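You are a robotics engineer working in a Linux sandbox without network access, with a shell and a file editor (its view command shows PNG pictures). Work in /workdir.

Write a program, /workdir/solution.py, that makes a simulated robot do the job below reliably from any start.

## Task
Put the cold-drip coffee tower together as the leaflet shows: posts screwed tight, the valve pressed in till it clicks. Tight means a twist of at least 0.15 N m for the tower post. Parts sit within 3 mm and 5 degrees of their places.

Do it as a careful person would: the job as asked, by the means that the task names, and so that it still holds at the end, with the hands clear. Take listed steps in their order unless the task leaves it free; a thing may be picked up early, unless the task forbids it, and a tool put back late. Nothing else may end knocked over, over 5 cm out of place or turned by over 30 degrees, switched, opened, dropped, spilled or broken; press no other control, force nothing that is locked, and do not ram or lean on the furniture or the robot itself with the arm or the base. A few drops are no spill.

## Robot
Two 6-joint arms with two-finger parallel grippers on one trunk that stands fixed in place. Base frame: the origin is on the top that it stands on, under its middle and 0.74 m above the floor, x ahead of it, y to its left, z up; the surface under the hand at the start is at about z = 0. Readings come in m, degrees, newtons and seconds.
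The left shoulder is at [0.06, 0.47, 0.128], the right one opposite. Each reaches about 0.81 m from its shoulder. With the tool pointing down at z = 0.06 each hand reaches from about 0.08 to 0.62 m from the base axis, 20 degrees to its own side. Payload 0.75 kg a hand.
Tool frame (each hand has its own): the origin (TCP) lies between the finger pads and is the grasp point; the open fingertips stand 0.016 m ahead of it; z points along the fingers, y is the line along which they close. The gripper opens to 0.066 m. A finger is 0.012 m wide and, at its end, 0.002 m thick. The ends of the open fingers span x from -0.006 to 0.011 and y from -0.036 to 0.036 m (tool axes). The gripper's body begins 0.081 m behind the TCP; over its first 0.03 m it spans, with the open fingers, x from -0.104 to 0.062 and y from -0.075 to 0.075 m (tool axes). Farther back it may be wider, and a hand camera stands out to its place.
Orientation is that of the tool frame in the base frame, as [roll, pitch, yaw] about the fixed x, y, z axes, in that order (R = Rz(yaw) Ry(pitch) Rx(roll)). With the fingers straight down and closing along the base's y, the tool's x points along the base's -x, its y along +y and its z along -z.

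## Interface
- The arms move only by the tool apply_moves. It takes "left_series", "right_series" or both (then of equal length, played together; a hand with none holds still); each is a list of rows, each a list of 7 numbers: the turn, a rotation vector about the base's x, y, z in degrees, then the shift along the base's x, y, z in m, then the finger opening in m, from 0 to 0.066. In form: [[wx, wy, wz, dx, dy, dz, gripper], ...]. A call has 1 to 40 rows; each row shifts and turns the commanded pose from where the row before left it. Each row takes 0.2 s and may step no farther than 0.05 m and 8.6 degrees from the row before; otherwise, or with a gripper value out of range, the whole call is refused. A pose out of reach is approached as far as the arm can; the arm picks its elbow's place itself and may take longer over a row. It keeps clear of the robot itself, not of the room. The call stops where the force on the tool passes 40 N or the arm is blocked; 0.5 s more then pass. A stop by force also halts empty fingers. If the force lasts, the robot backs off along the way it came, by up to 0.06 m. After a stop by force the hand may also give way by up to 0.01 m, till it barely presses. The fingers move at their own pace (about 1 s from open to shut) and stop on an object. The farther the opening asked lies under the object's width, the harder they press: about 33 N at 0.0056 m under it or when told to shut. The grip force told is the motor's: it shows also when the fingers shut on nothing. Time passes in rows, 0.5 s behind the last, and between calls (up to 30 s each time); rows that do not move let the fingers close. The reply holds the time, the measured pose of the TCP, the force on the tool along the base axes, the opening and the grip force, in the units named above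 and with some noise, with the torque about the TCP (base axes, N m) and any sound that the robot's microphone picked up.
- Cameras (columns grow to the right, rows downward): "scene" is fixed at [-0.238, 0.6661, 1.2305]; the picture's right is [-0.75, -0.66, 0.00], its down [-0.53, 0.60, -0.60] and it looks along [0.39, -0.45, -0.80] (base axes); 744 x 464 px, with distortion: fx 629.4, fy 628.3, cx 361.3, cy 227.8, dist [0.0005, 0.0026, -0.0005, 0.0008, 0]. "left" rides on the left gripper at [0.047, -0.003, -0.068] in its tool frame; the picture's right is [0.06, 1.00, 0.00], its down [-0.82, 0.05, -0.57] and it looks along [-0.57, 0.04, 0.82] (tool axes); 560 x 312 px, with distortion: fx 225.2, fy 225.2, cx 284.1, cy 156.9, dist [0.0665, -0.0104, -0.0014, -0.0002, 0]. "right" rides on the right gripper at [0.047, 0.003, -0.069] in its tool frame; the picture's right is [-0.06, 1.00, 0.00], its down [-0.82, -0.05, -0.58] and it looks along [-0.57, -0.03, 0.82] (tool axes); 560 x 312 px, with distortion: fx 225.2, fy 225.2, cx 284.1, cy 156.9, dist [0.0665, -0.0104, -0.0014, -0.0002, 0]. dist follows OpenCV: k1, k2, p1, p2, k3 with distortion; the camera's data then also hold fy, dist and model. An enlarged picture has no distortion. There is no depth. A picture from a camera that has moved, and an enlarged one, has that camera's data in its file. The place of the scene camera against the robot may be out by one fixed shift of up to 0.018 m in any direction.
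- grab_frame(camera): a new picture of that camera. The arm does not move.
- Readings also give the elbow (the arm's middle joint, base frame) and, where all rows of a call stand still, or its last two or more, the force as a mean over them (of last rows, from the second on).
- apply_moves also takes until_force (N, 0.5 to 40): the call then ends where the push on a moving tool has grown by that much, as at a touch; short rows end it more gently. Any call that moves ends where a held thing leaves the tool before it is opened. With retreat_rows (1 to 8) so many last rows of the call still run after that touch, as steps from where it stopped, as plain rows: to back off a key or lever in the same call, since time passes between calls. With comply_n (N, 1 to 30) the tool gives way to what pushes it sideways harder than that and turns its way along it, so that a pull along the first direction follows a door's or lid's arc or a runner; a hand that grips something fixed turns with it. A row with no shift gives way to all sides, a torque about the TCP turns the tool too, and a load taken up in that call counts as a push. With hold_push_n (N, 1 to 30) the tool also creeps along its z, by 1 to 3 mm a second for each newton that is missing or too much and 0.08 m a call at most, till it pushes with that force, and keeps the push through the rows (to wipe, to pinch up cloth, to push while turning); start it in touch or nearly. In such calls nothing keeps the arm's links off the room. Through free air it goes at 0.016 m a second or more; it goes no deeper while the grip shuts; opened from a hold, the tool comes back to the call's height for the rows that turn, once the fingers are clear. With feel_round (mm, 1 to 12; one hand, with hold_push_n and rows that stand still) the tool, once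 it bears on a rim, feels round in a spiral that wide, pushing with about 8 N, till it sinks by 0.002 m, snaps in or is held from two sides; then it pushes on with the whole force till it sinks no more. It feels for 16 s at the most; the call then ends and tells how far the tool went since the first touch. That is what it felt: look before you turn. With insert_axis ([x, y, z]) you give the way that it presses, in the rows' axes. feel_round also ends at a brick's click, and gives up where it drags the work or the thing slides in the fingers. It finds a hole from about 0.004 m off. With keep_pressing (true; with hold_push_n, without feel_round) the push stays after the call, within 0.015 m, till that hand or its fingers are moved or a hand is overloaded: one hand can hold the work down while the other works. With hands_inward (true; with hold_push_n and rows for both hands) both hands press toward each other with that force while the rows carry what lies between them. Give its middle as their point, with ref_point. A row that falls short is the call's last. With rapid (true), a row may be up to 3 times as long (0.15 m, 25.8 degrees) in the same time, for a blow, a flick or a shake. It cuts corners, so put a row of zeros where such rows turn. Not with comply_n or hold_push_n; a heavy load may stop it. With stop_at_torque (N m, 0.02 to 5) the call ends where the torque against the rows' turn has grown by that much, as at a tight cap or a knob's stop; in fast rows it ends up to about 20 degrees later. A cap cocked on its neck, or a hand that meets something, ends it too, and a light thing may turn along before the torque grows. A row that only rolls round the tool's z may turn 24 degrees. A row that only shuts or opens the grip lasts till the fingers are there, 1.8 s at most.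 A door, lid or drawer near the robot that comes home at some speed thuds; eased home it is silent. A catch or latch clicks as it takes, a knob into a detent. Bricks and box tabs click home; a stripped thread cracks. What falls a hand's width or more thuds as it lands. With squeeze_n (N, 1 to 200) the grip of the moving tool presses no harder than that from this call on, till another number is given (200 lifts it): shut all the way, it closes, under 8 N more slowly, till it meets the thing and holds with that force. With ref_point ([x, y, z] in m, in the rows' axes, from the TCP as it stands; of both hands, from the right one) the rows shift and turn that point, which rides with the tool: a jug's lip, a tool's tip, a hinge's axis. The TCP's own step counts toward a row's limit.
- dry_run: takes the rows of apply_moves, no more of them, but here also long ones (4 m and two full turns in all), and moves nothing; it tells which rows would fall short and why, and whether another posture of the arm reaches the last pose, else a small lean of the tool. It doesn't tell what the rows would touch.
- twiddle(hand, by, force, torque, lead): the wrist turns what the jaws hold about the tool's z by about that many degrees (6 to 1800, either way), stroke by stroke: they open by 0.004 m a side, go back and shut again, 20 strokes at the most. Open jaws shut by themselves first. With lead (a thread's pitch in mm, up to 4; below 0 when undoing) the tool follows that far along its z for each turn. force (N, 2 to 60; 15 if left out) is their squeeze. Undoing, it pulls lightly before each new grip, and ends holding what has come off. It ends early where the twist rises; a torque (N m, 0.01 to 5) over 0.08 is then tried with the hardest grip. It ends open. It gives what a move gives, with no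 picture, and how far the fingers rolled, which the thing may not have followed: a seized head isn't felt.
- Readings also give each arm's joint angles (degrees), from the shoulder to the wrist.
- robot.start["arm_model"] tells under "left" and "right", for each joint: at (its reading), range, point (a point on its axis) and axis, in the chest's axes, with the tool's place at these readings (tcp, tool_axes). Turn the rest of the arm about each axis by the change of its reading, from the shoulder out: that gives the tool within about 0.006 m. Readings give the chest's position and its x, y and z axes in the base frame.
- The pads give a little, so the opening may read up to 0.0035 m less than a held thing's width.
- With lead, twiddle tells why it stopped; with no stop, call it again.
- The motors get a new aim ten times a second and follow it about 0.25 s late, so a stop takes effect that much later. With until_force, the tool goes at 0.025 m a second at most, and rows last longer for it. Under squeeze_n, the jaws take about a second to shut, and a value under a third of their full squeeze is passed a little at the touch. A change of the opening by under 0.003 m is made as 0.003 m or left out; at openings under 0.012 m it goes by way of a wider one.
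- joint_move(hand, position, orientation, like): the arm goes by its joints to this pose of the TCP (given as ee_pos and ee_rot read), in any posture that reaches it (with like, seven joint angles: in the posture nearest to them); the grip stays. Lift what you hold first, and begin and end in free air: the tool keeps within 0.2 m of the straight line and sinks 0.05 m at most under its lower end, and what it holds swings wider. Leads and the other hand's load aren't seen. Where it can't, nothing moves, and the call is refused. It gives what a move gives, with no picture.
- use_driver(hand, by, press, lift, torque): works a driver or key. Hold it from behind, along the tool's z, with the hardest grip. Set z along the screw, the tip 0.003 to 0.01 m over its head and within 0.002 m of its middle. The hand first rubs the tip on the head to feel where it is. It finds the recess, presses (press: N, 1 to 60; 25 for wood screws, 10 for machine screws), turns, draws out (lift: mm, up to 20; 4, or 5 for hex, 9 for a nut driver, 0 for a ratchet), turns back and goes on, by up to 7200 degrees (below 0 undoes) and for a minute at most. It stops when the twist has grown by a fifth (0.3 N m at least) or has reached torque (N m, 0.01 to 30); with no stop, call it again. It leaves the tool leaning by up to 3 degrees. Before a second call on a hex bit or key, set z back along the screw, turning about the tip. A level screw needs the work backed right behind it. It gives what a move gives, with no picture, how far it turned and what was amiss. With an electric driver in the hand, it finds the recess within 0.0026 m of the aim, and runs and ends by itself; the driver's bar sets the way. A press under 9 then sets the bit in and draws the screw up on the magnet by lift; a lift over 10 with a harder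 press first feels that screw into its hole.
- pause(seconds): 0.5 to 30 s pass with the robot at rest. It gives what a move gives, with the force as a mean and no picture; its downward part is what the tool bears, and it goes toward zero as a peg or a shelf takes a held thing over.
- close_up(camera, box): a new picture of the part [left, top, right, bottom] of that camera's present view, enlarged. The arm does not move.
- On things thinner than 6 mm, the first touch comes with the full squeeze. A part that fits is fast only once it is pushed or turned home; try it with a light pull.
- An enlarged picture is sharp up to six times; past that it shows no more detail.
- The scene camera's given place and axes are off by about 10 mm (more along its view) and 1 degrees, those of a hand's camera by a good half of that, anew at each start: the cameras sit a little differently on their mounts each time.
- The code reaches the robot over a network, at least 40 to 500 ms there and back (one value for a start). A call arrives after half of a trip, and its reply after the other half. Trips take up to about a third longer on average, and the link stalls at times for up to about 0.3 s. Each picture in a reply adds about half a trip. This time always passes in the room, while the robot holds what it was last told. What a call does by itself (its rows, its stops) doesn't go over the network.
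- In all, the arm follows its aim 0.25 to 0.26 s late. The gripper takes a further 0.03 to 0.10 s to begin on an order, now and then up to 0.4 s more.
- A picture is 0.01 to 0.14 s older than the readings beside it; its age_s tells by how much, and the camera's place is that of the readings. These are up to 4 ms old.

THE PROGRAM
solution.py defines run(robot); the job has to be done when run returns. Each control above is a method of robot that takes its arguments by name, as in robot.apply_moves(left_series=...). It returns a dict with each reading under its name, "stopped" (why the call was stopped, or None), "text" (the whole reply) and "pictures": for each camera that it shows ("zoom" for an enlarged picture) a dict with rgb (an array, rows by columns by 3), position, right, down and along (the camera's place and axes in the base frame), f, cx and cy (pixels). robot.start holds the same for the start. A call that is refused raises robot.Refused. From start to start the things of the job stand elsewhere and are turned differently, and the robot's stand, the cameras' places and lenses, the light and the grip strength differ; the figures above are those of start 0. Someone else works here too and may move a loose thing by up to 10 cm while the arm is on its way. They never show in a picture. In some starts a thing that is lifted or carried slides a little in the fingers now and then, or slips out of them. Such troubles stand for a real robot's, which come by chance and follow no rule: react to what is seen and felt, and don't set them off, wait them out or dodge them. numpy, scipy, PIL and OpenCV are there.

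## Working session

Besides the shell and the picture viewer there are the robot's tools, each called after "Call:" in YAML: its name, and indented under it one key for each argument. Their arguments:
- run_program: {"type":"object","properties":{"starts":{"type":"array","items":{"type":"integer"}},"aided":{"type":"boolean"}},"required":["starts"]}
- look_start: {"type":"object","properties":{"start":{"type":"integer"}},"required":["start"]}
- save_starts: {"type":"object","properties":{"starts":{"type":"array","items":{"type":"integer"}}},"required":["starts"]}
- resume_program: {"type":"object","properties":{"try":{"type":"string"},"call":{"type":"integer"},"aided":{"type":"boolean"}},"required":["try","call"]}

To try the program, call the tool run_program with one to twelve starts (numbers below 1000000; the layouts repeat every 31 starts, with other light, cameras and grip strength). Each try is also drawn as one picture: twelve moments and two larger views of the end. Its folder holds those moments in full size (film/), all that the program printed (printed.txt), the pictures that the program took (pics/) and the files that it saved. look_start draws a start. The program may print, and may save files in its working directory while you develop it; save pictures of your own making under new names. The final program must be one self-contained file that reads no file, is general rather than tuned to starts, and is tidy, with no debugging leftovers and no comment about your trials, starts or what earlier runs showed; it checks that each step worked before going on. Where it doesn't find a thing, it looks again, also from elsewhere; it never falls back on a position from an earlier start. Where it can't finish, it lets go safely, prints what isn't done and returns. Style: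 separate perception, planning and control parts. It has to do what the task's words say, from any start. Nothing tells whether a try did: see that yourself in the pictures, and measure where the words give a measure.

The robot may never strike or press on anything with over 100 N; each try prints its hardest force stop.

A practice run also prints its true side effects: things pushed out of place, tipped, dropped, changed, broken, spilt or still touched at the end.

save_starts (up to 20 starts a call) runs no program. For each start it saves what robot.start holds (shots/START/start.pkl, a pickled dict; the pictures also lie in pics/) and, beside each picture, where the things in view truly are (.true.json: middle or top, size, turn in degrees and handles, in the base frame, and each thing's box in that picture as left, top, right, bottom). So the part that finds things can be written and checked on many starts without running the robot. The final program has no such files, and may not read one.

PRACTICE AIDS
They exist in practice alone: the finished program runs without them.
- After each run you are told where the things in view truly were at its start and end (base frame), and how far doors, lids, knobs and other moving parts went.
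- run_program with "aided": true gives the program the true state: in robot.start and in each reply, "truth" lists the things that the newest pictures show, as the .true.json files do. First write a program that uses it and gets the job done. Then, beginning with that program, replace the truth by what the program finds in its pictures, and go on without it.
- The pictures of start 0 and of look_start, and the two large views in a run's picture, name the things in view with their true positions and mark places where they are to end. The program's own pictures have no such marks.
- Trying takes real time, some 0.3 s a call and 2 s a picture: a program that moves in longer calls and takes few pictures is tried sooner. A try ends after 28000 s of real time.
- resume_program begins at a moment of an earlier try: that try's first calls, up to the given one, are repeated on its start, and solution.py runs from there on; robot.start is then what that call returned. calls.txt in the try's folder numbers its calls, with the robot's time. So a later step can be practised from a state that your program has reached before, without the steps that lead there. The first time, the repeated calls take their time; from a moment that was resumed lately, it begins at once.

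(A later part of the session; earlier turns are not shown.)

```bash
cd /workdir && cat dev/env.py dev/hook.py && cat src/45_world.py
```

```text
import os; os.environ["OMP_NUM_THREADS"]=os.environ["OPENBLAS_NUM_THREADS"]="1"
import sys,pickle,glob,time,os
for _f in sorted(glob.glob('/workdir/src/*.py')): exec(compile(open(_f).read(),_f,'exec'))
np.set_printoptions(precision=2,suppress=True,linewidth=170)
NAMES={'coffee tower base':BASE,'coffee carafe':CARAFE,'carafe funnel':FUNNEL,'dark tower shelf':DARK_SHELF,'pale tower shelf':PALE_SHELF,'grounds cup':CUP,'filter stone':STONE,'sprinkler dish':DISH,'water flask':FLASK,'flask lid':LID,'tower post':POST,'drip valve':VALVE}
def truth_pose(t):
    s=NAMES[t['name']]; return shift(*t['centre'])@turn(Z,t['yaw']*DEG)@shift(*-s.centre)
def cam_pose(c):
    U,_,V=np.linalg.svd(np.stack([c['right'],c['down'],c['along']],1)); return frame(U@V,c['position'])
def overlay(view,items,k=2,blockers=(),gap=4):
    im=cv2.resize(view.rgb[:,:,::-1],None,fx=k,fy=k,interpolation=cv2.INTER_CUBIC) if k!=1 else view.rgb[:,:,::-1].copy()
    for it in items:
        s,T=it[:2]; col=it[2] if len(it)>2 else (255,0,255)
        e,_=visible_edges(view,s,T,[b for b in blockers if b[1] is not T],gap/k)
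        for u in view.project(carry(T,e.points)): cv2.circle(im,tuple(int(round(a*8)) for a in (u+.5)*k-.5),7,col,-1,cv2.LINE_AA,3)
    return im
def sheet(ims,cols,path='/workdir/tmp/a.png',w=None):
    if w: ims=[cv2.resize(i,(w,int(i.shape[0]*w/i.shape[1])),interpolation=cv2.INTER_AREA) for i in ims]
    H=max(i.shape[0] for i in ims); W=max(i.shape[1] for i in ims); ims=[np.pad(i,((0,H-i.shape[0]),(0,W-i.shape[1]),(0,0))) for i in ims]; ims+=[ims[0]*0]*(-len(ims)%cols)
    cv2.imwrite(path,np.vstack([np.hstack(ims[i:i+cols]) for i in range(0,len(ims),cols)]))
def label(im,t,y=14):
    cv2.putText(im,str(t),(3,y),cv2.FONT_HERSHEY_SIMPLEX,0.5,(0,0,0),3,cv2.LINE_AA); cv2.putText(im,str(t),(3,y),cv2.FONT_HERSHEY_SIMPLEX,0.5,(0,255,255),1,cv2.LINE_AA); return im
SURVEYS=sorted(glob.glob('/workdir/runs/01[01]_start*'),key=lambda r:int(r.split('start')[1]))
def zooms(run):
    L=pickle.load(open(f'/workdir/runs/{run}/log.pkl','rb')); out=[]; last=None
    for tag,r,cmd in L:
        if 'clock' in r: last=r
        if 'zoom' in r['pictures']: out.append(dict(tag=tag,pic=r['pictures']['zoom'],reading=last,truth=r.get('truth')))
    return out
def bright(rgb,g=0.55): return (255*(rgb/255.)**g).astype(np.uint8)
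def tool_of(reading,hand): return frame(Rotation.from_euler('xyz',reading[hand+'_ee_rot'],degrees=True).as_matrix(),reading[hand+'_ee_pos'])
def survey(n):
    r=[r for r in SURVEYS if r.endswith('start%d'%n)][0]; return r,pickle.load(open(r+'/log.pkl','rb'))
FLAT=np.full((64**3,len(MATERIALS)),76,np.uint8)
def survey_views(n):
    r,d=survey(n); b=pickle.load(open('/workdir/tmp/boot2.pkl','rb'))[r]
    vs=[View(mosaic([l['pic'] for l in d['log'] if l['tag']=='tile']))]+[View(l['pic']) for l in d['log'] if l['camera']!='scene']
    usual={}
    for v,(h,C,B) in zip(vs,b['views']): v.cam=C; v.hand=h; v.balance(C,usual.get(h,v.white)); usual[h]=v.white
    return vs,d,b
SHAPES={s.name:s for s in [*NAMES.values(),LEAFLET,RACK,BLOCK,TRUNK,ARM_FOOT,*LINKS,GRIPPER_BODY,*fingers(.066)]}; SHAPES['x']=finger_roots(66.)
STARTS=[0,2,4,5,6,8,10,11,16]
def crop(v,s,g,W=270):
    u=v.project(carry(g,s.skin)); c=(u.min(0)+u.max(0))/2; r=np.ptp(u,axis=0).max()*.62; k=W/(2*r); M=np.array([[k,0,-k*(c[0]-r)],[0,k,-k*(c[1]-r)]])
    return View(dict(rgb=cv2.warpAffine(v.rgb,M,(W,W),flags=cv2.INTER_CUBIC),f=v.focal*k,cx=k*v.centre[0]+M[0,2],cy=k*v.centre[1]+M[1,2]))
def rundir(r): return sorted(glob.glob(f'/workdir/runs/{r}*'))[0]
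def load_state(path,link=None):
    class U(pickle.Unpickler):
        def persistent_load(s,k): return link if k=='link' else globals()[k]
    return U(open(path,'rb')).load()
def load_pics(r):
    P=pickle.load(open(rundir(r)+'/pics.pkl','rb'))
    for p in P.values(): p['pic']['rgb']=cv2.imdecode(p['pic']['rgb'],1)
    return P
def view_of(p):
    v=View(p['pic']); v.white=p['white']; return v
def blockers_of(p,o):
    ops=[p['reading'][h+'_gripper_width'] for h in HANDS if True]; out=[]; k={'fingers':0,'finger roots':0}
    for n,T in o['blockers']:
        if n in k: out.append((fingers(ops[k[n]])[n!='fingers'],T)); k[n]+=1
        else: out.append((SHAPES[n],T))
    return out
def state_at(r,call):
    """builder saved at a call, with a link that holds the first reading from then on"""
    P=pickle.load(open(rundir(r)+'/pics.pkl','rb')); k=min(n for n in P if n>=call)
    link=Link.__new__(Link); link.reading=P[k]['reading']; link.clicks=0
    return load_state(f'{rundir(r)}/state_{call}.pkl',link)
# ---------------- development hook (not part of the final program)
import pickle,time,io,os,traceback,sys
np.set_printoptions(precision=1,suppress=True,linewidth=200)
_T0=time.time(); _LOG=open('log.txt','w'); _S=dict(calls=0,clock=0,truth={},shots=0,world=None,rec=[],tcall=0,pics={})
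def log(*a): print(f"[{_S['calls']} {_S['clock']:.0f}s {time.time()-_T0:.0f}]",*a,file=_LOG,flush=True)
_N={'coffee tower base':BASE,'coffee carafe':CARAFE,'carafe funnel':FUNNEL,'dark tower shelf':DARK_SHELF,'pale tower shelf':PALE_SHELF,'grounds cup':CUP,'filter stone':STONE,'sprinkler dish':DISH,'water flask':FLASK,'flask lid':LID,'tower post':POST,'drip valve':VALVE}
_call=Link.call
def _c(self,control,**k):
    t=time.time(); _S['calls']+=1
    r=_call(self,control,**k); _S['tcall']+=time.time()-t
    _S['clock']=r.get('clock',_S['clock'])
    if r.get('truth'):
        _S['truth']=r['truth']; tr=_S.setdefault('tr',{}); w=_S['world']
        held=[t.shape for t in w.things if t.bearer in HANDS] if w else []
        for t in r['truth']:
            if 'centre' not in t: continue
            c=np.array(t['centre']); L=tr.setdefault(t['name'],[]); nmax=3 if t['name']=='tower post' else 1
            d=[length(c-x) for x in L]
            if not L or (len(L)<nmax and min(d)>.02): L.append(c); continue
            k=int(np.argmin(d))
            if nmax>1 and min(d)>.003:
                seen=[np.array(u['centre']) for u in r['truth'] if u['name']==t['name']]; free=[j for j in range(len(L)) if min(length(L[j]-x) for x in seen)>.003]
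                if free: k=min(free,key=lambda j:d[j])
            if d[k]>.003:
                if _N.get(t['name']) not in held: log('MOVED',t['name'],L[k]*1000,'->',c*1000,'tilt',t.get('tilt'),'yaw',t.get('yaw'))
                L[k]=c
    extra=[l for l in r['text'].split('\n') if l and not l.startswith(('clock','left','right','chest'))] if control!='close_up' else []
    if 'out of reach' in r['text']: extra=[r['text'][:400]]
    if r['stopped'] or extra: log('   REPLY',control,r['stopped'],extra)
    return r
Link.call=_c
_cmd=Arm.command
def _cm(self,aims,**o):
    try: _cmd(self,aims,**o)
    finally:
        r=self.link.reading; h=self.hand
        _S['rec'].append(dict(call=_S['calls'],hand=h,aim=self.aim.copy(),q=self.q.copy(),sides=self.sides.copy(),rows=len(aims),grip=self.grip,opening=self.opening,force=r[h+'_force'],torque=r[h+'_ft_torque'],gf=r[h+'_grasp_force'],corr=self.lag.correction.copy()))
Arm.command=_cm
def _terr(w,t):
    c=carry(w.pose(t),t.shape.centre[None])[0]; e=[(length(c-u['centre']),u) for u in _S['truth'] if _N.get(u['name']) is t.shape]
    if not e: return ''
    u=min(e,key=lambda x:x[0])[1]; return f"err{(c-u['centre'])*1000} tilt {tilt_of(w.pose(t))/DEG:.1f}/{u['tilt']}"
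_ms=match_shape
def match_shape(*a):
    m=_ms(*a); _S['match']=m; _S['args']=a; return m
_ob=World._observe
def _o(self,shot,thing):
    _S['match']=None; _S['misfit']=None; v=_ob(self,shot,thing); m=_S['match']
    if m is not None and shot.n in _S['pics']:
        a=_S['args']; _S['pics'][shot.n]['obs'].append(dict(shape=a[1].name,guess=a[2],spread=a[3],blockers=[(s.name,T) for s,T in a[4]],pose=m.pose,verdict=v,held=thing.bearer in HANDS,support=m.support))
    if m is not None: shot.__dict__.setdefault('notes',[]).append((thing.shape,m.pose,v,f"{thing.shape.name[:6]}:{ {True:'Y',False:'N',None:'?'}[v]} {m.support:.2f}/{m.share:.2f}"+(f"/{_S['misfit']:.0f}" if _S['misfit'] is not None else '')))
    return v
World._observe=_o
_add=Estimate.add
def _a(self,s,limit):
    r=_add(self,s,limit); _S['misfit']=s.misfit; return r
Estimate.add=_a
def _draw(w,shot):
    notes=shot.__dict__.get('notes',[]); v=shot.view; k=1 if v.size[0]>700 else 1.5
    im=cv2.resize(v.rgb[:,:,::-1],None,fx=k,fy=k,interpolation=cv2.INTER_CUBIC)
    for s,T,ok,_ in notes:
        e,_=visible_edges(v,s,T,[],6)
        for u in v.project(carry(T,e.points)): cv2.circle(im,tuple(int(round(a*8)) for a in (u+.5)*k-.5),6,{True:(0,255,0),False:(0,0,255),None:(255,0,255)}[ok],-1,cv2.LINE_AA,3)
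    cv2.imwrite(f"v{shot.n:03d}_{shot.name}.jpg",im)
_sh=World._shot
def _s(self,name,pic):
    s=_sh(self,name,pic); s.n=_S['calls']; _S['world']=self
    _S['pics'][s.n]=dict(name=name,pic={**pic,'rgb':cv2.imencode('.png',pic['rgb'])[1]},white=s.view.white,reading={k:v for k,v in self.link.reading.items() if k!='pictures'},truth=_S['truth'],obs=[])
    return s
World._shot=_s
_rv=World.review
def _r(self,shot,first=()):
    n=len(shot.__dict__.get('notes',[])); t=time.time(); v=_rv(self,shot,first)
    log('   shot',shot.name,f'f{shot.view.focal:.0f} {time.time()-t:.1f}s',', '.join(x[3] for x in shot.__dict__.get('notes',[])[n:]),'|',*[_terr(self,t) for t in list(first)[:1]]); _draw(self,shot); return v
World.review=_r
_of=World.observe_fingers
def _f(self,shot):
    _S['misfit']=None; v=_of(self,shot); m=_S['match']; log('   fingers',v,m and round(m.support,2),_S['misfit'] and round(_S['misfit'])); return v
World.observe_fingers=_f
def _wrap(cls,name,after=None,before=None):
    f=getattr(cls,name)
    def g(self,*a,**k):
        if before: before(self,*a,**k)
        r=f(self,*a,**k)
        if after: after(self,r,*a,**k)
        return r
    setattr(cls,name,g)
def _things(w):
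    for t in w.things: log('     ',t.shape.name,carry(w.pose(t),t.shape.centre[None])[0]*1000 if w.root(t).known else 'LOST',_terr(w,t) if w.root(t).known else '')
_wrap(World,'find',lambda w,r,*a,**k:log('find; lost:',[t.shape.name for t in w.lost()]))
_wrap(World,'disown',before=lambda w,t:log('DISOWN',t.shape.name))
def _tb(): return [(*t['centre'][:2],t['yaw']) for t in _S['truth'] if t['name']=='coffee tower base']
def _gl(h,r,tool,speed=0,free=True):
    e=nudge_between(tool,h.tool); R=h.world.link.reading; log('      glide','' if free else 'touch',e[:3]*1000,e[3:]/DEG,'F',R[h.name+'_force'],'T',R[h.name+'_ft_torque'],'z %.1f'%(h.tool[2,3]*1000))
_wrap(Hand,'glide',_gl)
_wrap(Hand,'travel',lambda h,r,q,*a:log('      travel',h.name,q/DEG,'err',(tool_pose(h.name,h.arm.q)-tool_pose(h.name,q))[:3,3]*1000))
_wrap(Hand,'take',lambda h,r,t,g:log('  taken, opening',h.arm.opening),lambda h,t,g:log('  take',h.name,t.shape.name,g.pinch.height,g.pinch.at,'lean',g.lean,'yaw',g.yaw))
def _ins(h,r,*a):
    e=nudge_between(inverse(h.grasp.tool)@shift(*h.grasp.point),h.held.local@shift(*h.grasp.point),h.held.shape.round); log('  in hand',e[:3]*1000,e[3:]/DEG)
_wrap(Hand,'inspect',_ins)
_wrap(Hand,'lower',lambda h,r,g,*a:log('  lowered to %.1f'%(h.height_over(g)*1000)))
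_wrap(Hand,'swing',lambda h,r,ax,a,*k:log('      swing %.0f twist %.3f'%(a/DEG,h.arm.twist),'base',_tb(),'F',h.world.link.reading[h.name+'_force'],'off',(inverse(ax)@h.tool@shift(z=.008))[:3,3]*1000))
_wrap(Hand,'screw',before=lambda h,p,k,*a:log('  screw',h.name,'entry',k.entry.lean,'pinch',k.grasp.pinch.height,'lean',k.grasp.lean,'back %.0f sweep %.0f'%(k.back/DEG,k.sweep/DEG)))
_wrap(Hand,'press',before=lambda h,t,T:log('  press',h.name,'slant %.0f'%(180-tilt_of(T)/DEG)))
_wrap(Builder,'screw',before=lambda b,t,*a:save_state(b,'screw'))
_wrap(Builder,'press',before=lambda b,t:save_state(b,'press'))
_wrap(Arm,'set_grip',lambda a,r,o,**k:log('      grip',round(o*1000,1),'->',a.opening*1000,a.link.reading[a.hand+'_grasp_force']))
class _P(pickle.Pickler):
    def persistent_id(s,o):
        if isinstance(o,Link): return 'link'
        if isinstance(o,(type,Shape)):
            for k,v in globals().items():
                if v is o and (isinstance(o,Shape) or o.__module__==Link.__module__): return k
def save_state(b,tag):
    buf=io.BytesIO(); _P(buf).dump(b); open(f"state_{_S['calls']}.pkl",'wb').write(buf.getvalue()); log('STATE',tag)
def load_state(path,link):
    class U(pickle.Unpickler):
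        def persistent_load(s,k): return link if k=='link' else globals()[k]
    _S['calls']=int(path.split('_')[-1][:-4]); return U(io.BytesIO(path_bytes(path))).load()
def path_bytes(p): return open(p,'rb').read()
def _sv(b,r,*a):
    w=b.world; _S['truth']=w.link.robot.start.get('truth',[]); _things(w)
    for h in HANDS: log(h,'offsets',w.flaws[h].offsets.value/DEG,'foot',w.flaws[h].foot.unknown.value*1000,'cam',w.cameras[h].unknown.value*1000)
_wrap(Scout,'survey',_sv)
_wrap(Builder,'recover',before=lambda b,step:save_state(b,'recover'))
_wrap(Scout,'search',lambda s,r:log('search done; missing',[t.shape.name for t in s.missing()]) if _S.pop('srch',0) else 0,lambda s:(log('SEARCH',[t.shape.name for t in s.missing()]),_S.update(srch=1)) if s.missing() else 0)
_wrap(World,'lose',before=lambda w,t:log('LOSE',t.shape.name))
def _ck(b,r,t,seat,*a):
    e=nudge_between(seat.pose(b.world),b.world.pose(t),t.shape.round) if t.known else np.zeros(6); log('  CHECK',t.shape.name,r,e[:3]*1000,e[3:]/DEG)
_wrap(Builder,'check',_ck)
_wrap(Arm,'strain_toward',lambda a,r,q:log('      strain',(tool_pose(a.hand,a.q)-tool_pose(a.hand,q))[:3,3]*1000,a.link.reading[a.hand+'_force']))
def _tk(seat,r,w,t,drop=0):
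    e=nudge_between(seat.pose(w),w.pose(t),t.shape.round); log('   takes',r,e[:3]*1000,e[3:]/DEG,'drop',drop)
_wrap(Seat,'takes',_tk)
_wrap(Dispatcher,'errand',lambda d,e,*a:log('  errand %.1f'%e.cost,e.hand,e.grasp.lean,'direct' if e.seat.support else f'RELAY {e.seat.local[:2,3]}'))
_wrap(Hand,'look_on',lambda h,r,t,s:log('  LOOKED ON',_terr(h.world,t),'support',_terr(h.world,s)),lambda h,t,s:log('  look on',_terr(h.world,t)))
_wrap(World,'reconsider',lambda w,r,sh,t:log('RECONSIDERED',t.shape.name,_terr(w,t)),lambda w,sh,t:log('reconsider',_terr(w,t)))
_wrap(World,'verify',lambda w,r,sh,t:log('   verify' if r and w.root(t).unknown is _S['u'] else '   VERIFY',r,'' if w.root(t).unknown is _S['u'] else 'FOLLOWED',_terr(w,w.root(t))),lambda w,sh,t:_S.update(u=w.root(t).unknown))
_wrap(Hand,'put_down',before=lambda h,r:log('  PUT DOWN',r.local[:2,3]*1000))
_print=print
def print(*a,**k):
    if 'file' not in k: _print(f"[{_S['calls']}]",*a); log('PRINT',*a); e=sys.exc_info()[1]; e is not None and not isinstance(e,Trouble) and log(traceback.format_exc())
    else: _print(*a,**k)
_wrap(Builder,'install',before=lambda b,step:save_state(b,f'step {STEPS.index(step)} {step.shape.name}'))
_run=run
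def run(robot):
    try: (globals().get('dev_run') or _run)(robot)
    except Exception: log(traceback.format_exc()); print(traceback.format_exc()[-700:])
    finally:
        pickle.dump(_S['rec'],open('rec.pkl','wb')); pickle.dump(_S['pics'],open('pics.pkl','wb')); print(f"real {time.time()-_T0:.0f}s, in calls {_S['tcall']:.0f}s, calls {_S['calls']}, cwd {os.getcwd()}")
< truncated lines 218-242 >
..., points):
        """The part of the camera's view that shows the points (camera axes), in the view's proportions."""
        size = self.lens.size
        pixels = self.lens.project(points[points[:, Z] > 0.02]).clip(0, size)
        if len(pixels) == 0:
            return [0, 0, *size.tolist()]
        half = size / 2 * np.clip(1.15 * np.max(np.ptp(pixels, axis=0) / size), 1 / 6, 1)
        middle = np.clip((pixels.min(axis=0) + pixels.max(axis=0)) / 2, half, size - half)
        return np.concatenate([middle - half, middle + half]).round().astype(int).tolist()


@dataclass(eq=False)
class Thing:
    """A thing on the table, in a hand or seated on another thing; or one whose place is not known."""
    shape: Shape
    bearer: object = None       # None for the table, a hand's name, or a Thing
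    nominal: np.ndarray = None  # the pose of its pivot in the bearer's axes
    unknown: Unknown = None
    pivot: np.ndarray = None
    last_seen: np.ndarray = None
    turned: float = 0.0         # how far it has been screwed on

    @property
    def known(self):
        return self.nominal is not None

    @property
    def seated(self):
        return isinstance(self.bearer, Thing)

    def place_on(self, parent):
        return Place(Place(parent, self.nominal, self.unknown), shift(*-self.pivot))

    @property
    def local(self):
        return self.place_on(None).pose


@dataclass(eq=False)
class Shot:
    """A view, with the places that the camera and the hands had when it was taken."""
    name: str
    view: View
    camera: Place
    stances: dict
    openings: dict
    verdicts: dict = field(default_factory=dict)


class World:
    """What is known of the things and of the robot's own flaws, and the means to find out more."""
    SLACK = np.diag(doubt(0.4, 0.4, 0.3, 0.3)) ** 2
    GATE = 45

    def __init__(self, link, shapes):
        self.link, self.estimate = link, Estimate()
        self.flaws = {hand: Flaws(hand, self.estimate) for hand in HANDS}
        self.cameras = {name: Camera(name, link, self.estimate) for name in ("scene", *HANDS)}
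        self.finger_errors = {hand: self.estimate.unknown(doubt(0.5, 1.2, 0.5, 0.5)) for hand in HANDS}
        self.things = [Thing(shape) for shape in shapes]
        self._stances = {}

    # Where things are

    def links(self, hand):
        return self.flaws[hand].links(self.link.joints(hand))

    def tool(self, hand):
        return self.links(hand)[-1]

    def mount(self, name):
        return nudged(self.cameras[name].mount, self.cameras[name].unknown.value)

    def pose(self, thing):
        """The pose of a thing, a hand or (for None) the table."""
        if isinstance(thing, Thing):
            return self.pose(thing.bearer) @ thing.local
        return self.tool(thing) if thing else np.eye(4)

    def centre(self, thing):
        return carry(self.pose(thing), thing.shape.centre[None])[0]

    def held_by(self, hand):
        return next((thing for thing in self.things if thing.bearer == hand), None)

    def root(self, thing):
        return self.root(thing.bearer) if thing.seated else thing

    def tower(self, thing):
        """All that stands on the same foot as the thing."""
        return [other for other in self.things if self.root(other) is self.root(thing)]

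    def placed(self):
        return [thing for thing in self.things if self.root(thing).known]

    def lost(self):
        return [thing for thing in self.things if not thing.known]

    def assume(self, thing, pose, how_far, bearer=None, pivot=None):
        """Starts afresh on a thing's place: near this pose, borne by the bearer, turning about the pivot."""
        thing.bearer, thing.pivot = bearer, thing.shape.centre if pivot is None else pivot
        thing.nominal = inverse(self.pose(bearer)) @ pose @ shift(*thing.pivot)
        thing.unknown = self.estimate.unknown(how_far)

    def assume_loose(self, thing, pose, along, spin=3):
        """As `assume`, for a thing that stands flat on the table or else lies some other way."""
        upright = tilt_of(pose) < 7 * DEG and abs(pose[Z, 3]) < 10 * MM
        if thing.shape is BASE or (upright and thing.shape not in (DARK_SHELF, PALE_SHELF)):
            flat = shift(*pose[:2, 3]) @ turn(Z, np.arctan2(pose[Y, X], pose[X, X]))
            self.assume(thing, flat, doubt(along, 0.15, 0.08, spin), pivot=np.zeros(3))
        else:
            self.assume(thing, pose, doubt(along, min(along, 8), min(along, 6), max(spin, min(along, 6))))

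    def loosen(self, thing, how_far):
        """Allows for a thing having moved a little on its bearer."""
        self.assume(thing, self.pose(thing), how_far, thing.bearer, thing.pivot)

    def loosen_on_table(self, thing, along):
        """Allows for a thing having been pushed by some millimetres."""
        if self.stands_flat(thing):
            self.assume_loose(thing, self.pose(thing), along, spin=0.5 * along)
        else:
            self.loosen(thing, doubt(along, 0.75 * along, 0.75 * along, 0.75 * along))

    def stands_flat(self, thing):
        pose = self.pose(thing)
        return thing.bearer is None and tilt_of(pose) < 1 * DEG and abs(pose[Z, 3]) < 2 * MM

    def lose(self, thing):
        thing.last_seen = self.centre(thing)
        thing.bearer = thing.nominal = None

    def sum_up(self):
        """Closes the account of the shots so far; they can't be read again."""
        unknowns = [camera.unknown for camera in self.cameras.values()] + list(self.finger_errors.values())
        unknowns += [unknown for flaws in self.flaws.values() for unknown in (flaws.foot.unknown, flaws.offsets)]
        self.estimate.sum_up(unknowns + [thing.unknown for thing in self.things if thing.known])
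        self._stances = {}

    # Taking pictures

    def photograph(self, name, points=None):
        """A close-up round the points (base frame), or of all that the camera sees."""
        camera = self.cameras[name]
        to_camera = inverse(self.pose(name if name in HANDS else None) @ self.mount(name))
        box = camera.box_round(np.zeros((0, 3)) if points is None else carry(to_camera, points))
        return self._shot(name, self.link.close_up(name, box))

    def panorama(self):
        """The whole work area as the scene camera sees it, put together from close-ups."""
        lens, pose = self.cameras["scene"].lens, self.mount("scene")
        corners = np.array(list(itertools.product(*WORK_AREA.T, (0, 0.12))))
        pixels = lens.project(carry(inverse(pose), corners)).clip(0, lens.size)
        low, span = pixels.min(axis=0), np.ptp(pixels, axis=0)
        magnification = 950 * length(pose[:3, 3] - corners.mean(axis=0)) / lens.focal
        counts = np.ceil(span * magnification / lens.size - 0.25).clip(1).astype(int)
        tile = np.minimum(lens.size * (np.max(span / counts / lens.size) + 0.01), lens.size)
        starts = np.linspace(low, low + span - tile, counts.max()).clip(0, lens.size - tile)
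        starts = [np.linspace(starts[0, k], starts[-1, k], counts[k]) for k in (X, Y)]
        boxes = [np.concatenate([start, start + tile]).astype(int).tolist() for start in itertools.product(*starts)]
        return self._shot("scene", mosaic([self.link.close_up("scene", box) for box in boxes]))

    def _shot(self, name, picture):
        for hand in HANDS:
            q = self.link.joints(hand)
            if hand not in self._stances or np.abs(q - self._stances[hand].q).max() > 0.2 * DEG:
                self._stances[hand] = Stance(self.flaws[hand], q, self.estimate)
        camera, view = self.cameras[name], View(picture)
        place = Place(self._stances.get(name), camera.mount, camera.unknown)
        view.balance(place.pose, camera.white)
        camera.white = view.white
        return Shot(name, view, place, dict(self._stances), {hand: self.link.opening(hand) for hand in HANDS})

    def _place(self, thing, shot):
        if isinstance(thing, Thing):
            return thing.place_on(self._place(thing.bearer, shot))
        return shot.stances.get(thing)

    def surroundings(self, shot, but=None):
        """The robot and the known things as shapes and poses in the shot's camera axes."""
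        items = FIXTURES + [(thing.shape, self._place(thing, shot).pose) for thing in self.placed() if thing is not but]
        for hand, stance in shot.stances.items():
            shapes = arm_shapes(self.flaws[hand].links(stance.q), shot.openings[hand])
            items += shapes[-2:] if hand == shot.name else shapes
        to_camera = inverse(shot.camera.pose)
        return [(shape, to_camera @ pose) for shape, pose in items]

    # Reading pictures

    def observe(self, shot, thing):
        """True if the shot shows the thing where it is expected, False if not, None if it can't tell."""
        question = thing.unknown, self.root(thing).unknown
        if not shot.verdicts.get(question):
            shot.verdicts[question] = self._observe(shot, thing)
        return shot.verdicts[question]

    def _observe(self, shot, thing):
        place, shape = self._place(thing, shot), thing.shape
        guess, spread = self.estimate.expect(shot.camera, place)
        points = carry(guess, shape.skin)
        if shot.view.shows(points).mean() < 0.2 or shot.view.focal * shape.radius < 13 * length(points[0]):
            return None
        everything = self.surroundings(shot, thing)
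        opaque = [item for item in everything if not item[0].clear]
        for slack, blockers in ((1, opaque), (1, everything), (30, opaque)):
            match = match_shape(shot.view, shape, guess, spread + slack * self.SLACK, blockers)
            if match is None or match.share < 0.25:
                return None
            if match.support > 0.55 and self.estimate.add(Sighting(shot.camera, place, match, thing), self.GATE):
                return True
            if match.share < 0.55 and blockers is everything:
                return None
        return False

    def review(self, shot, first=()):
        """Observes all known things, the given ones first and the largest next; returns the verdicts."""
        things = sorted(self.placed(), key=lambda thing: (thing not in first, thing.shape.clear, -thing.shape.radius))
        furniture = (LEAFLET, RACK, BLOCK)
        return {thing: self.observe(shot, thing) for thing in things if thing.shape not in furniture}

    def look(self, name, things, around=()):
        """Takes a close-up of the things and of the points around, and reviews it."""
        points = np.vstack([carry(self.pose(thing), thing.shape.skin) for thing in things] + list(around))
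        shot = self.photograph(name, points)
        return shot, self.review(shot, things)

    def look_harder(self, shots, thing, usual):
        """Searches the shots ever farther round a thing's place, beyond the usual doubt; True if it is seen."""
        for times in (2.5, 6):
            self.loosen(thing, usual * times)
            if any([self.observe(shot, thing) for shot in shots]):
                return True
        self.loosen(thing, usual)
        return False

    def verify(self, shots, support):
        """Like `observe`, for the tower that a support is part of; one that has been pushed a little is followed."""
        verdict = self._observe_tower(shots, support)
        for along in (4, 12, 1.5):
            if verdict is False:
                self.loosen_on_table(self.root(support), along)
                verdict = bool(self._observe_tower(shots, support))
        return verdict

    def _observe_tower(self, shots, support):
        parts = sorted(self.tower(support), key=lambda part: (part.shape.clear, -part.shape.radius))
        telling = [part for part in parts if part is support or not part.shape.round]
        verdicts = {part: [self.observe(shot, part) for shot in shots] for part in parts}
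        seen = [part for part in parts if True in verdicts[part]]
        if set(seen) & set(telling) or sum(part.shape is POST for part in seen) > 1:
            return True
        return False if any(False in verdicts[part] for part in telling) else None

    def observe_fingers(self, shot):
        """Ties a hand's camera to its fingertips."""
        ends, roots = fingers(shot.openings[shot.name])
        place = Place(shot.stances[shot.name], np.eye(4), self.finger_errors[shot.name])
        guess, spread = self.estimate.expect(shot.camera, place)
        match = match_shape(shot.view, ends, guess, spread + self.SLACK, [(roots, guess)])
        return bool(match and match.support > 0.5
                    and self.estimate.add(Sighting(shot.camera, place, match, Thing(ends)), self.GATE))

    def _unexplained(self, shot):
        """The shot's view without all that the known things account for, and its camera's pose."""
        view = View(shot.view.picture)
        view.white = shot.view.white
        for shape, pose in self.surroundings(shot):
            view.claim(shape, pose)
        return view, shot.camera.pose

    def reconsider(self, shots, thing):
        """Lets the shots decide anew how a loose thing lies."""
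        pose, centre, floors = self.pose(thing), self.centre(thing), [0]
        self.disown(thing)
        for other in self.placed():
            if not other.bearer and other.shape.distance(carry(inverse(self.pose(other)), centre[None]))[0] < 0.04:
                floors += BEARERS.get(other.shape, [])
        views = [self._unexplained(shot) for shot in shots]
        self.assume_loose(thing, likeliest_pose(views, thing.shape, pose, floors), 8)

    def find(self, shots, things=None):
        """Searches the shots for the lost things, and keeps each find that the shots bear out."""
        for shot in shots:
            lost = [thing for thing in things or self.things if not thing.known]
            if not lost:
                return
            for find in identify(*self._unexplained(shot), [thing.shape for thing in lost]):
                thing = next(thing for thing in lost if thing.shape is find.shape and not thing.known)
                self.assume_loose(thing, find.pose, 15)
                if self.observe(shot, thing):
                    self.estimate.widen(thing.unknown, 5)
                self.confirm(shots, [thing])

    def confirm(self, shots, things=None):
        """Forgets the things that the shots speak against."""
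        for thing in things or self.placed():
            verdicts = [self.observe(shot, thing) for shot in shots]
            if 3 * verdicts.count(False) > verdicts.count(True):
                self.disown(thing)

    def disown(self, thing):
        """Forgets a find that turned out wrong, along with what was concluded from it."""
        self.estimate.sightings = [sighting for sighting in self.estimate.sightings
                                   if sighting.thing is not thing]
        self.lose(thing)
        self.estimate.solve(1)
```

```bash
cd /workdir && cat src/12_parts.py src/70_control.py && tail -45 runs/029_start34/log.txt | cut -c1-220
```

```text
STUDS = [(-72, 0), (72, 0), (0, 62)]
THREAD = 4 * 2 * np.pi      # 5 mm of an M8 thread


def shelf(name, wood, middle):
    body = [(sx * x, sy * y) for x, y in ((35, 28), (88, 18)) for sx in (-1, 1) for sy in (-1, 1)]
    return Shape(name, [prism(wood, body, (0, 12), rounded=5), box(wood, (-16, 16), (28, 78), (0, 12), rounded=5),
                        *middle, *(spot(PLAIN, 4.6, 12.02, at) for at in STUDS)])


def bowl(name, material, hollow):
    return Shape(name, [Lathe(material, [(0, 0), (21.3, 0), (22.8, 1.5), (22.8, 7), (29, 7), (29, 20), *hollow])])


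BASE = Shape("base", [
    box(SLATE, (-95, 95), (-53, 80), (0, 24), rounded=4),
    Lathe(BRASS, [(42, 24), (45, 24), (45, 30), (42, 30), (42, 24)]),
    *(Lathe(WALNUT, [(0, 24), (11, 24), (11, 124), (4, 124, BRASS), (4, 145), (3, 146), (0, 146)], at) for at in STUDS)])
CARAFE = Shape("carafe", [Lathe(GLASS, [(0, 0), (41, 0), (41, 37.5), (27, 57), (27, 72), (25, 72), (25, 56),
                                        (39, 37), (39, 5), (0, 5)])])
FUNNEL = bowl("funnel", BLACK, [(4.5, 12.8), (4.5, 1), (0, 1)])
DARK_SHELF = shelf("dark shelf", WALNUT, [spot(PLAIN, 20, 12.02)])
POST = Shape("post", [Lathe(BRASS, [(0, 0), (11, 0), (11, 14, WALNUT), (11, 86), (4, 86, BRASS), (4, 99),
                                    (3, 100), (0, 100)])], WALNUT)
CUP = Shape("cup", [Lathe(GLASS, [(0, 0), (17.5, 0), (19, 1.5), (19, 18), (27, 18), (27, 74), (25, 74),
                                  (25, 21.5), (17, 21.5), (17, 3), (0, 3)])])
STONE = Shape("filter stone", [Lathe(CLAY, [(0, 0), (23, 0), (23, 5), (3, 5, PLAIN), (3, 30), (6, 30, STEEL),
                                            (6, 43), (0, 43)])])
DISH = bowl("sprinkler dish", STEEL, [(0, 12)])
PALE_SHELF = shelf("pale shelf", MAPLE, [spot(BRASS, 27, 12.02), spot(PLAIN, 12.8, 12.04)])
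VALVE = Shape("valve", [Lathe(BRASS, [(0, 0), (2, 0), (5, 8), (5, 12), (11.3, 12), (12.5, 13.2), (12.5, 24), (24, 24),
                                      (24, 40), (16.8, 40), (16.8, 29), (0, 29)])])
FLASK = Shape("flask", [Lathe(GLASS, [(0, 0), (15, 0), (15.8, 0.8), (15.8, 11), (37.5, 11), (38, 11.5), (38, 49.5),
                                      (27, 64.5), (27, 80), (25, 80), (25, 64), (36, 49), (36, 13), (13.5, 13),
                                      (13.5, 2), (0, 2)])])
LID = Shape("lid", [Lathe(WALNUT, [(0, 0), (20, 0), (22.8, 3), (22.8, 8), (28, 8), (28, 12.2), (27.2, 13),
                                   (9, 13, BRASS), (9, 27.2), (7.7, 28.5), (0, 28.5)])])


# ======================================================================================
# CONTROL
# ======================================================================================

class Interrupted(Trouble):
    """The robot ended a move early."""


class Lag:
    """How far each joint stays behind its command: droop under weight, plus friction either way.

    A small Kalman filter per joint corrects both terms from every move in free air.
    """
    DROOP = np.array([0, -2.9, -0.9, 0, -9.0, 0]) * DEG
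    FRICTION = np.array([0.15, 0.3, 0.36, 0.06, 0.1, 0.03]) * DEG
    LOADED_FRICTION = np.array([0, 1.45, 0, 0, 0, 0]) * DEG
    NOISE = 0.14 * DEG

    def __init__(self, hand):
        self.hand = hand
        self.correction = np.zeros((6, 2))
        self.spread = np.array([np.diag([0.4 * DEG, 0.3 * friction + 0.02 * DEG]) ** 2 for friction in self.FRICTION])

    def at(self, q, sides):
        levers = gravity_levers(link_poses(self.hand, q))
        friction = self.FRICTION + self.LOADED_FRICTION * np.abs(levers) + self.correction[:, 1]
        return self.DROOP * levers + self.correction[:, 0] + sides * np.maximum(friction, 0)

    def learn(self, q, sides, aim, travel):
        self.spread[:, 0, 0] += (0.07 * DEG) ** 2 + (0.1 * DEG) ** 2 * min(travel / (10 * DEG), 9)
        self.spread[:, 1, 1] += (0.03 * self.FRICTION) ** 2
        weights = np.stack([np.ones(6), sides], axis=1)
        pull = np.einsum("jab,jb->ja", self.spread, weights)
        gain = pull / (np.sum(pull * weights, axis=1) + self.NOISE ** 2)[:, None]
        self.correction += gain * np.clip(aim - q - self.at(q, sides), -DEG, DEG)[:, None]
        self.spread -= gain[:, :, None] * pull[:, None, :]


class Arm:
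    """Moves one arm along paths of joint readings, and works its gripper."""
    REVERSAL = 0.04 * DEG
    RANGE = JOINT_RANGE + [1.5 * DEG, -0.5 * DEG]

    def __init__(self, link, hand):
        self.link, self.hand = link, hand
        self.lag = Lag(hand)
        self.sides = np.zeros(6)
        self.grip = FULLY_OPEN
        self.aim = self.q

    @property
    def q(self):
        return self.link.joints(self.hand)

    @property
    def opening(self):
        return self.link.opening(self.hand)

    @property
    def push(self):
        """The force with which the tool presses down; the joints' friction adds up to 5 N."""
        return self.link.reading[self.hand + "_force"][Z]

    @property
    def twist(self):
        """The torque with which the wrist rolls forward."""
        return -self.link.tool(self.hand)[:3, Z] @ self.link.reading[self.hand + "_ft_torque"]

    def take_over(self):
        """Gives the arm one absolute command, so that its commanded pose is known from here on."""
        self.aim, self.sides = self.q, np.zeros(6)
        aim = np.clip(self.q + self.lag.at(self.q, 0), *self.RANGE.T)
        tool = tool_pose(self.hand, aim)
        angles = Rotation.from_matrix(tool[:3, :3]).as_euler("xyz", degrees=True)
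        self.link.call("joint_move", hand=self.hand, position=tool[:3, 3].tolist(), orientation=angles.tolist(),
                       like=list(self.link.reading[self.hand + "_joint angles"]))
        self.aim = aim

    def follow(self, legs, speed, free=True):
        """Moves along each leg's waypoints, easing at its end. A move that may touch something is not `free`."""
        q = start = self.q
        aims = []
        for leg in legs:
            for target in self._timed(np.vstack([q, leg]), speed):
                self.sides = np.clip(self.sides + (target - q) / self.REVERSAL, -1, 1)
                aims.append(target + self.lag.at(target, self.sides))
                q = target
        self.command(aims + aims[-1:])
        if free:
            self.lag.learn(self.q, self.sides, self.aim, np.abs(q - start)[:WRIST_ROLL].max())

    def strain_toward(self, q):
        """Moves the aim on by a small step, without easing off first."""
        self.command([q + self.lag.at(q, self.sides)] * 2)

    def roll(self, angle):
        """Turns the wrist alone, which may go faster than other turns."""
        count = int(abs(angle) / (20 * DEG)) + 1
        shares = np.minimum(np.arange(1, count + 2) / count, 1)
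        self.command(self.aim + np.outer(shares * angle, np.eye(6)[WRIST_ROLL]), row_turn=21 * DEG)

        """Works the fingers, with the joints' springs slack so that the arm leans on nothing."""
        self.grip, self.sides = float(np.clip(opening, 0, FULLY_OPEN)), np.zeros(6)
        self.command([self.q + self.lag.at(self.q, self.sides)] * 3)

    def command(self, aims, row_turn=8.5 * DEG):
        """Sends one row for each aim."""
        aims = np.clip(aims, *self.RANGE.T)
        tools = tool_pose(self.hand, np.vstack([self.aim, aims]))
        rows = []
        for before, after in zip(tools, tools[1:]):
            step = nudge_between(before, after) * (not np.array_equal(before, after))
            count = int(max(length(step[:3]) / 0.049, length(step[3:]) / row_turn)) + 1
            rows += [[*(step[3:] / DEG / count).tolist(), *(step[:3] / count).tolist(), self.grip]] * count
        self.aim = aims[-1]
        for first in range(0, len(rows), 40):
            reply = self.link.call("apply_moves", **{self.hand + "_series": rows[first:first + 40]})
            if reply["stopped"] or "out of reach" in reply["text"]:
                with contextlib.suppress(Trouble):
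                    self.take_over()
                raise Interrupted(reply["stopped"] or "a pose was out of reach")

    def _timed(self, path, speed):
        """The path cut into rows of 0.2 s, starting and ending gently."""
        fine = np.vstack([path[:1]] + [np.linspace(a, b, int(np.abs(b - a).max() / (4 * DEG)) + 2)[1:]
                                       for a, b in zip(path, path[1:])])
        tools = tool_pose(self.hand, fine)
        steps = np.array([nudge_between(a, b) for a, b in zip(tools, tools[1:])])
        travel = np.max([length(steps[:, :3]), 0.3 * length(steps[:, 3:]),
                         0.25 * np.abs(np.diff(fine, axis=0)).max(axis=1)], axis=0)
        reached = np.concatenate([[0], np.cumsum(travel + 1e-9)])
        count = int(reached[-1] / (0.2 * speed)) + 1
        count += min(count - 1, 3)
        pace = np.minimum(np.minimum(np.arange(count), np.arange(count)[::-1]) + 1, 4)
        marks = reached[-1] * np.cumsum(pace) / pace.sum()
        return np.stack([np.interp(marks, reached, joint) for joint in fine.T], axis=1)


class Link:
    """The connection to the robot; it keeps the newest readings."""

    def __init__(self, robot):
        self.robot, self.reading = robot, robot.start
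        self.clicks = 0

    def call(self, control, **arguments):
        try:
            reply = getattr(self.robot, control)(**arguments)
        except self.robot.Refused as refusal:
            raise Trouble(f"{control} was refused: {refusal}") from refusal
        if "clock" in reply:
            self.reading = reply
            self.clicks += bool(re.search("heard:.*(snap|click)", reply["text"]))
        return reply

    def close_up(self, camera, box):
        return self.call("close_up", camera=camera, box=box)["pictures"]["zoom"]

    def opening(self, hand):
        return self.reading[hand + "_gripper_width"]

    def tool(self, hand):
        rotation = Rotation.from_euler("xyz", self.reading[hand + "_ee_rot"], degrees=True)
        return frame(rotation.as_matrix(), self.reading[hand + "_ee_pos"])

    def joints(self, hand):
        """The joint angles, worked out from the tool's pose, which is read more finely."""
        mirror = np.array([-1, 1, 1, -1, 1, -1]) if hand == "left" else 1
        coarse = np.delete(self.reading[hand + "_joint angles"], 2) * DEG * mirror
        fine = joints_for(hand, self.tool(hand))
        return fine if np.all(np.abs(fine - coarse) < DEG) else coarse


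[906 1499s 1659]    shot right f526 0.1s lid:Y 0.76/1.00/2, base:Y 0.84/0.31/22, carafe:? 1.00/0.08 | err[ 2.2 -0.2  0.2] tilt 0.0/0
[906 1499s 1659]    fingers True 0.82 4
[907 1502s 1660]       glide  [-0.4 -1.6  3. ] [ 0.1 -0.1 -0.2] F [-5.5, -1.8, 1.0] T [0.0, 0.09, 0.19] z 64.1
[908 1503s 1661]       glide  [-0.3  0.   0.9] [ 0.1 -0.  -0.3] F [-5.1, -1.4, 1.4] T [-0.03, 0.13, 0.14] z 61.9
[909 1503s 1662]    shot right f587 0.1s lid:Y 0.69/1.00/2 | err[2.5 0.2 0.2] tilt 0.0/0
[910 1506s 1663]       glide  [ 0.2 -0.  -0.3] [ 0.1 -0.2 -0. ] F [-6.6, -2.7, 1.9] T [0.01, 0.09, 0.17] z 42.2
[911 1506s 1663]    shot right f668 0.0s lid:Y 0.66/1.00/3 | err[2.5 0.2 0.2] tilt 0.1/0
[912 1507s 1664]       glide touch [-0.2 -0.1  0.2] [-0.1 -0.4  0.2] F [-6.8, -3.3, 1.3] T [0.01, 0.11, 0.11] z 32.4
[913 1508s 1665]       grip 0 -> 16.5 32.8
[913 1508s 1665]   taken, opening 0.0165
[914 1510s 1666]       glide  [1.3 0.3 0.6] [-0.3  0.  -0.1] F [1.6, 0.9, -4.7] T [0.04, -0.09, -0.12] z 72.8
[915 1510s 1667]    shot right f641 0.1s lid:Y 0.71/0.87/2 | err[2.5 0.4 0.6] tilt 0.5/0
[915 1510s 1667]   in hand [-0.1  0.   0.2] [-0.2  0.1  0.2]
[916 1516s 1672]       travel right [ 40.7  22.5  44.3  25.   70.  -29.2] err [1.9 2.2 0. ]
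[917 1516s 1673]    shot right f642 0.1s lid:Y 0.69/0.87/1 | err[ 2.3  0.3 -0.1] tilt 0.4/1
[917 1516s 1673]   in hand [-0.1 -0.1  0.2] [-0.3  0.   0.3]
[918 1518s 1674]       glide  [-1.   0.1  2.2] [ 0.1 -0.1  0.3] F [8.0, 7.0, 5.4] T [-0.18, 0.1, 0.03] z 362.2
[919 1518s 1675]    shot right f642 0.1s lid:Y 0.70/0.87/1 | err[2.2 0.2 0.1] tilt 0.3/0
[919 1518s 1675]   in hand [-0.1 -0.1  0.1] [-0.3 -0.   0.4]
[920 1518s 1676]    shot scene f3766 0.2s lid:Y 0.86/0.73/5, flask:Y 0.81/0.74/1, pale s:Y 0.75/0.59/5, post:? 0.89/0.08, valve:? 0.89/0.06, sprink:? 1.00/0.09 | err[2.2 0.  0.2] tilt 0.2/0
[920 1518s 1676]    verify True  err[ 1.5 -0.1  0. ] tilt 0.0/0
[920 1518s 1676]    verify True  err[ 1.5 -0.1  0. ] tilt 0.0/0
[921 1520s 1678]       glide  [-0.1 -0.6 -0. ] [ 0.1 -0.1  0. ] F [8.2, 6.9, 4.8] T [-0.18, 0.08, 0.08] z 354.8
[922 1521s 1679]       glide  [0.2 0.3 0.7] [-0.  -0.2 -0. ] F [-5.7, -5.6, -5.4] T [0.11, -0.03, -0.02] z 355.5
[923 1522s 1680]       glide touch [-0.2 -1.  -1.2] [-0.3  0.3  0.1] F [8.0, 7.5, 5.2] T [-0.2, 0.07, 0.05] z 351.4
[924 1523s 1681]       glide touch [ 0.3 -0.8  0.3] [-0.3  0.3 -0.3] F [8.1, 6.1, 4.3] T [-0.18, 0.08, 0.1] z 349.8
[925 1525s 1682]       glide touch [-0.1 -0.6  0.1] [-0.2  0.3 -0.1] F [6.7, 6.7, 4.2] T [-0.16, 0.07, 0.07] z 346.6
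[926 1526s 1683]       glide touch [ 0.1 -0.3  1.4] [-0.2  0.2  0.1] F [7.9, 7.0, 4.7] T [-0.18, 0.1, 0.06] z 345.0
[927 1528s 1686]       glide touch [-1.3 -0.9  3.3] [ 0.1  0.  -0.2] F [8.0, 5.6, 5.6] T [-0.19, 0.15, 0.06] z 343.8
[928 1529s 1690]       glide touch [-2.2 -1.6  6.5] [ 0.6 -0.4 -0.1] F [6.2, 6.0, 6.0] T [-0.19, 0.07, 0.05] z 344.0
[929 1530s 1694]       glide touch [-0.6 -0.7  9.2] [ 1.2 -0.5 -0.3] F [1.9, 0.3, 12.1] T [-0.16, 0.19, 0.08] z 343.7
[929 1530s 1694]   lowered to 0.1
[930 1530s 1695]    shot right f641 0.1s lid:Y 0.74/0.87/0, flask:? 0.96/0.07 | err[ 1.8 -0.5 -0.1] tilt 0.6/0
[930 1530s 1695]   in hand [-0.2 -0.1  0.2] [-0.5  1.5  0.6]
[930 1530s 1695]    takes True [-0.5 -0.2  0.1] [-0.2  0.4 -0. ] drop 0.0
[931 1532s 1698]       glide touch [-0.2 -1.2 -0.2] [-0.   0.3 -0.1] F [4.0, 4.0, 0.6] T [-0.01, -0.06, -0.03] z 343.8
[932 1533s 1699]       grip 24.0 -> 24.400000000000002 0.0
[933 1536s 1700]       glide  [-0.3  0.8  1.8] [0.2 0.3 0.1] F [-7.7, -6.1, -5.6] T [0.12, -0.04, 0.0] z 395.6
[934 1536s 1701]    shot right f431 0.1s lid:Y 0.92/0.39/3 | err[ 1.9 -0.8  0.2] tilt 1.3/0
[935 1536s 1702]    shot scene f3766 0.2s lid:Y 0.82/1.00/27, pale s:Y 0.81/0.33/2, valve:? 0.93/0.06, flask:Y 0.82/0.48/2 | err[ 2.3 -0.4 -0.2] tilt 0.8/0
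[935 1536s 1702]    takes True [-1.  -0.6 -0. ] [ 1. -0.  0.] drop 0
[935 1536s 1702]   CHECK lid True [-0.9 -0.6 -0. ] [0.7 0.  0. ]
[936 1541s 1705]       travel right [-15. -52. 150.   0.  45.   0.] err [-2.5  1.5 -2.7]
[936 1541s 1705] PRINT The tower is built.
[936 1541s 1705] PRINT real 1705s, in calls 1581s, calls 936, cwd /workdir/runs/029_start34
```

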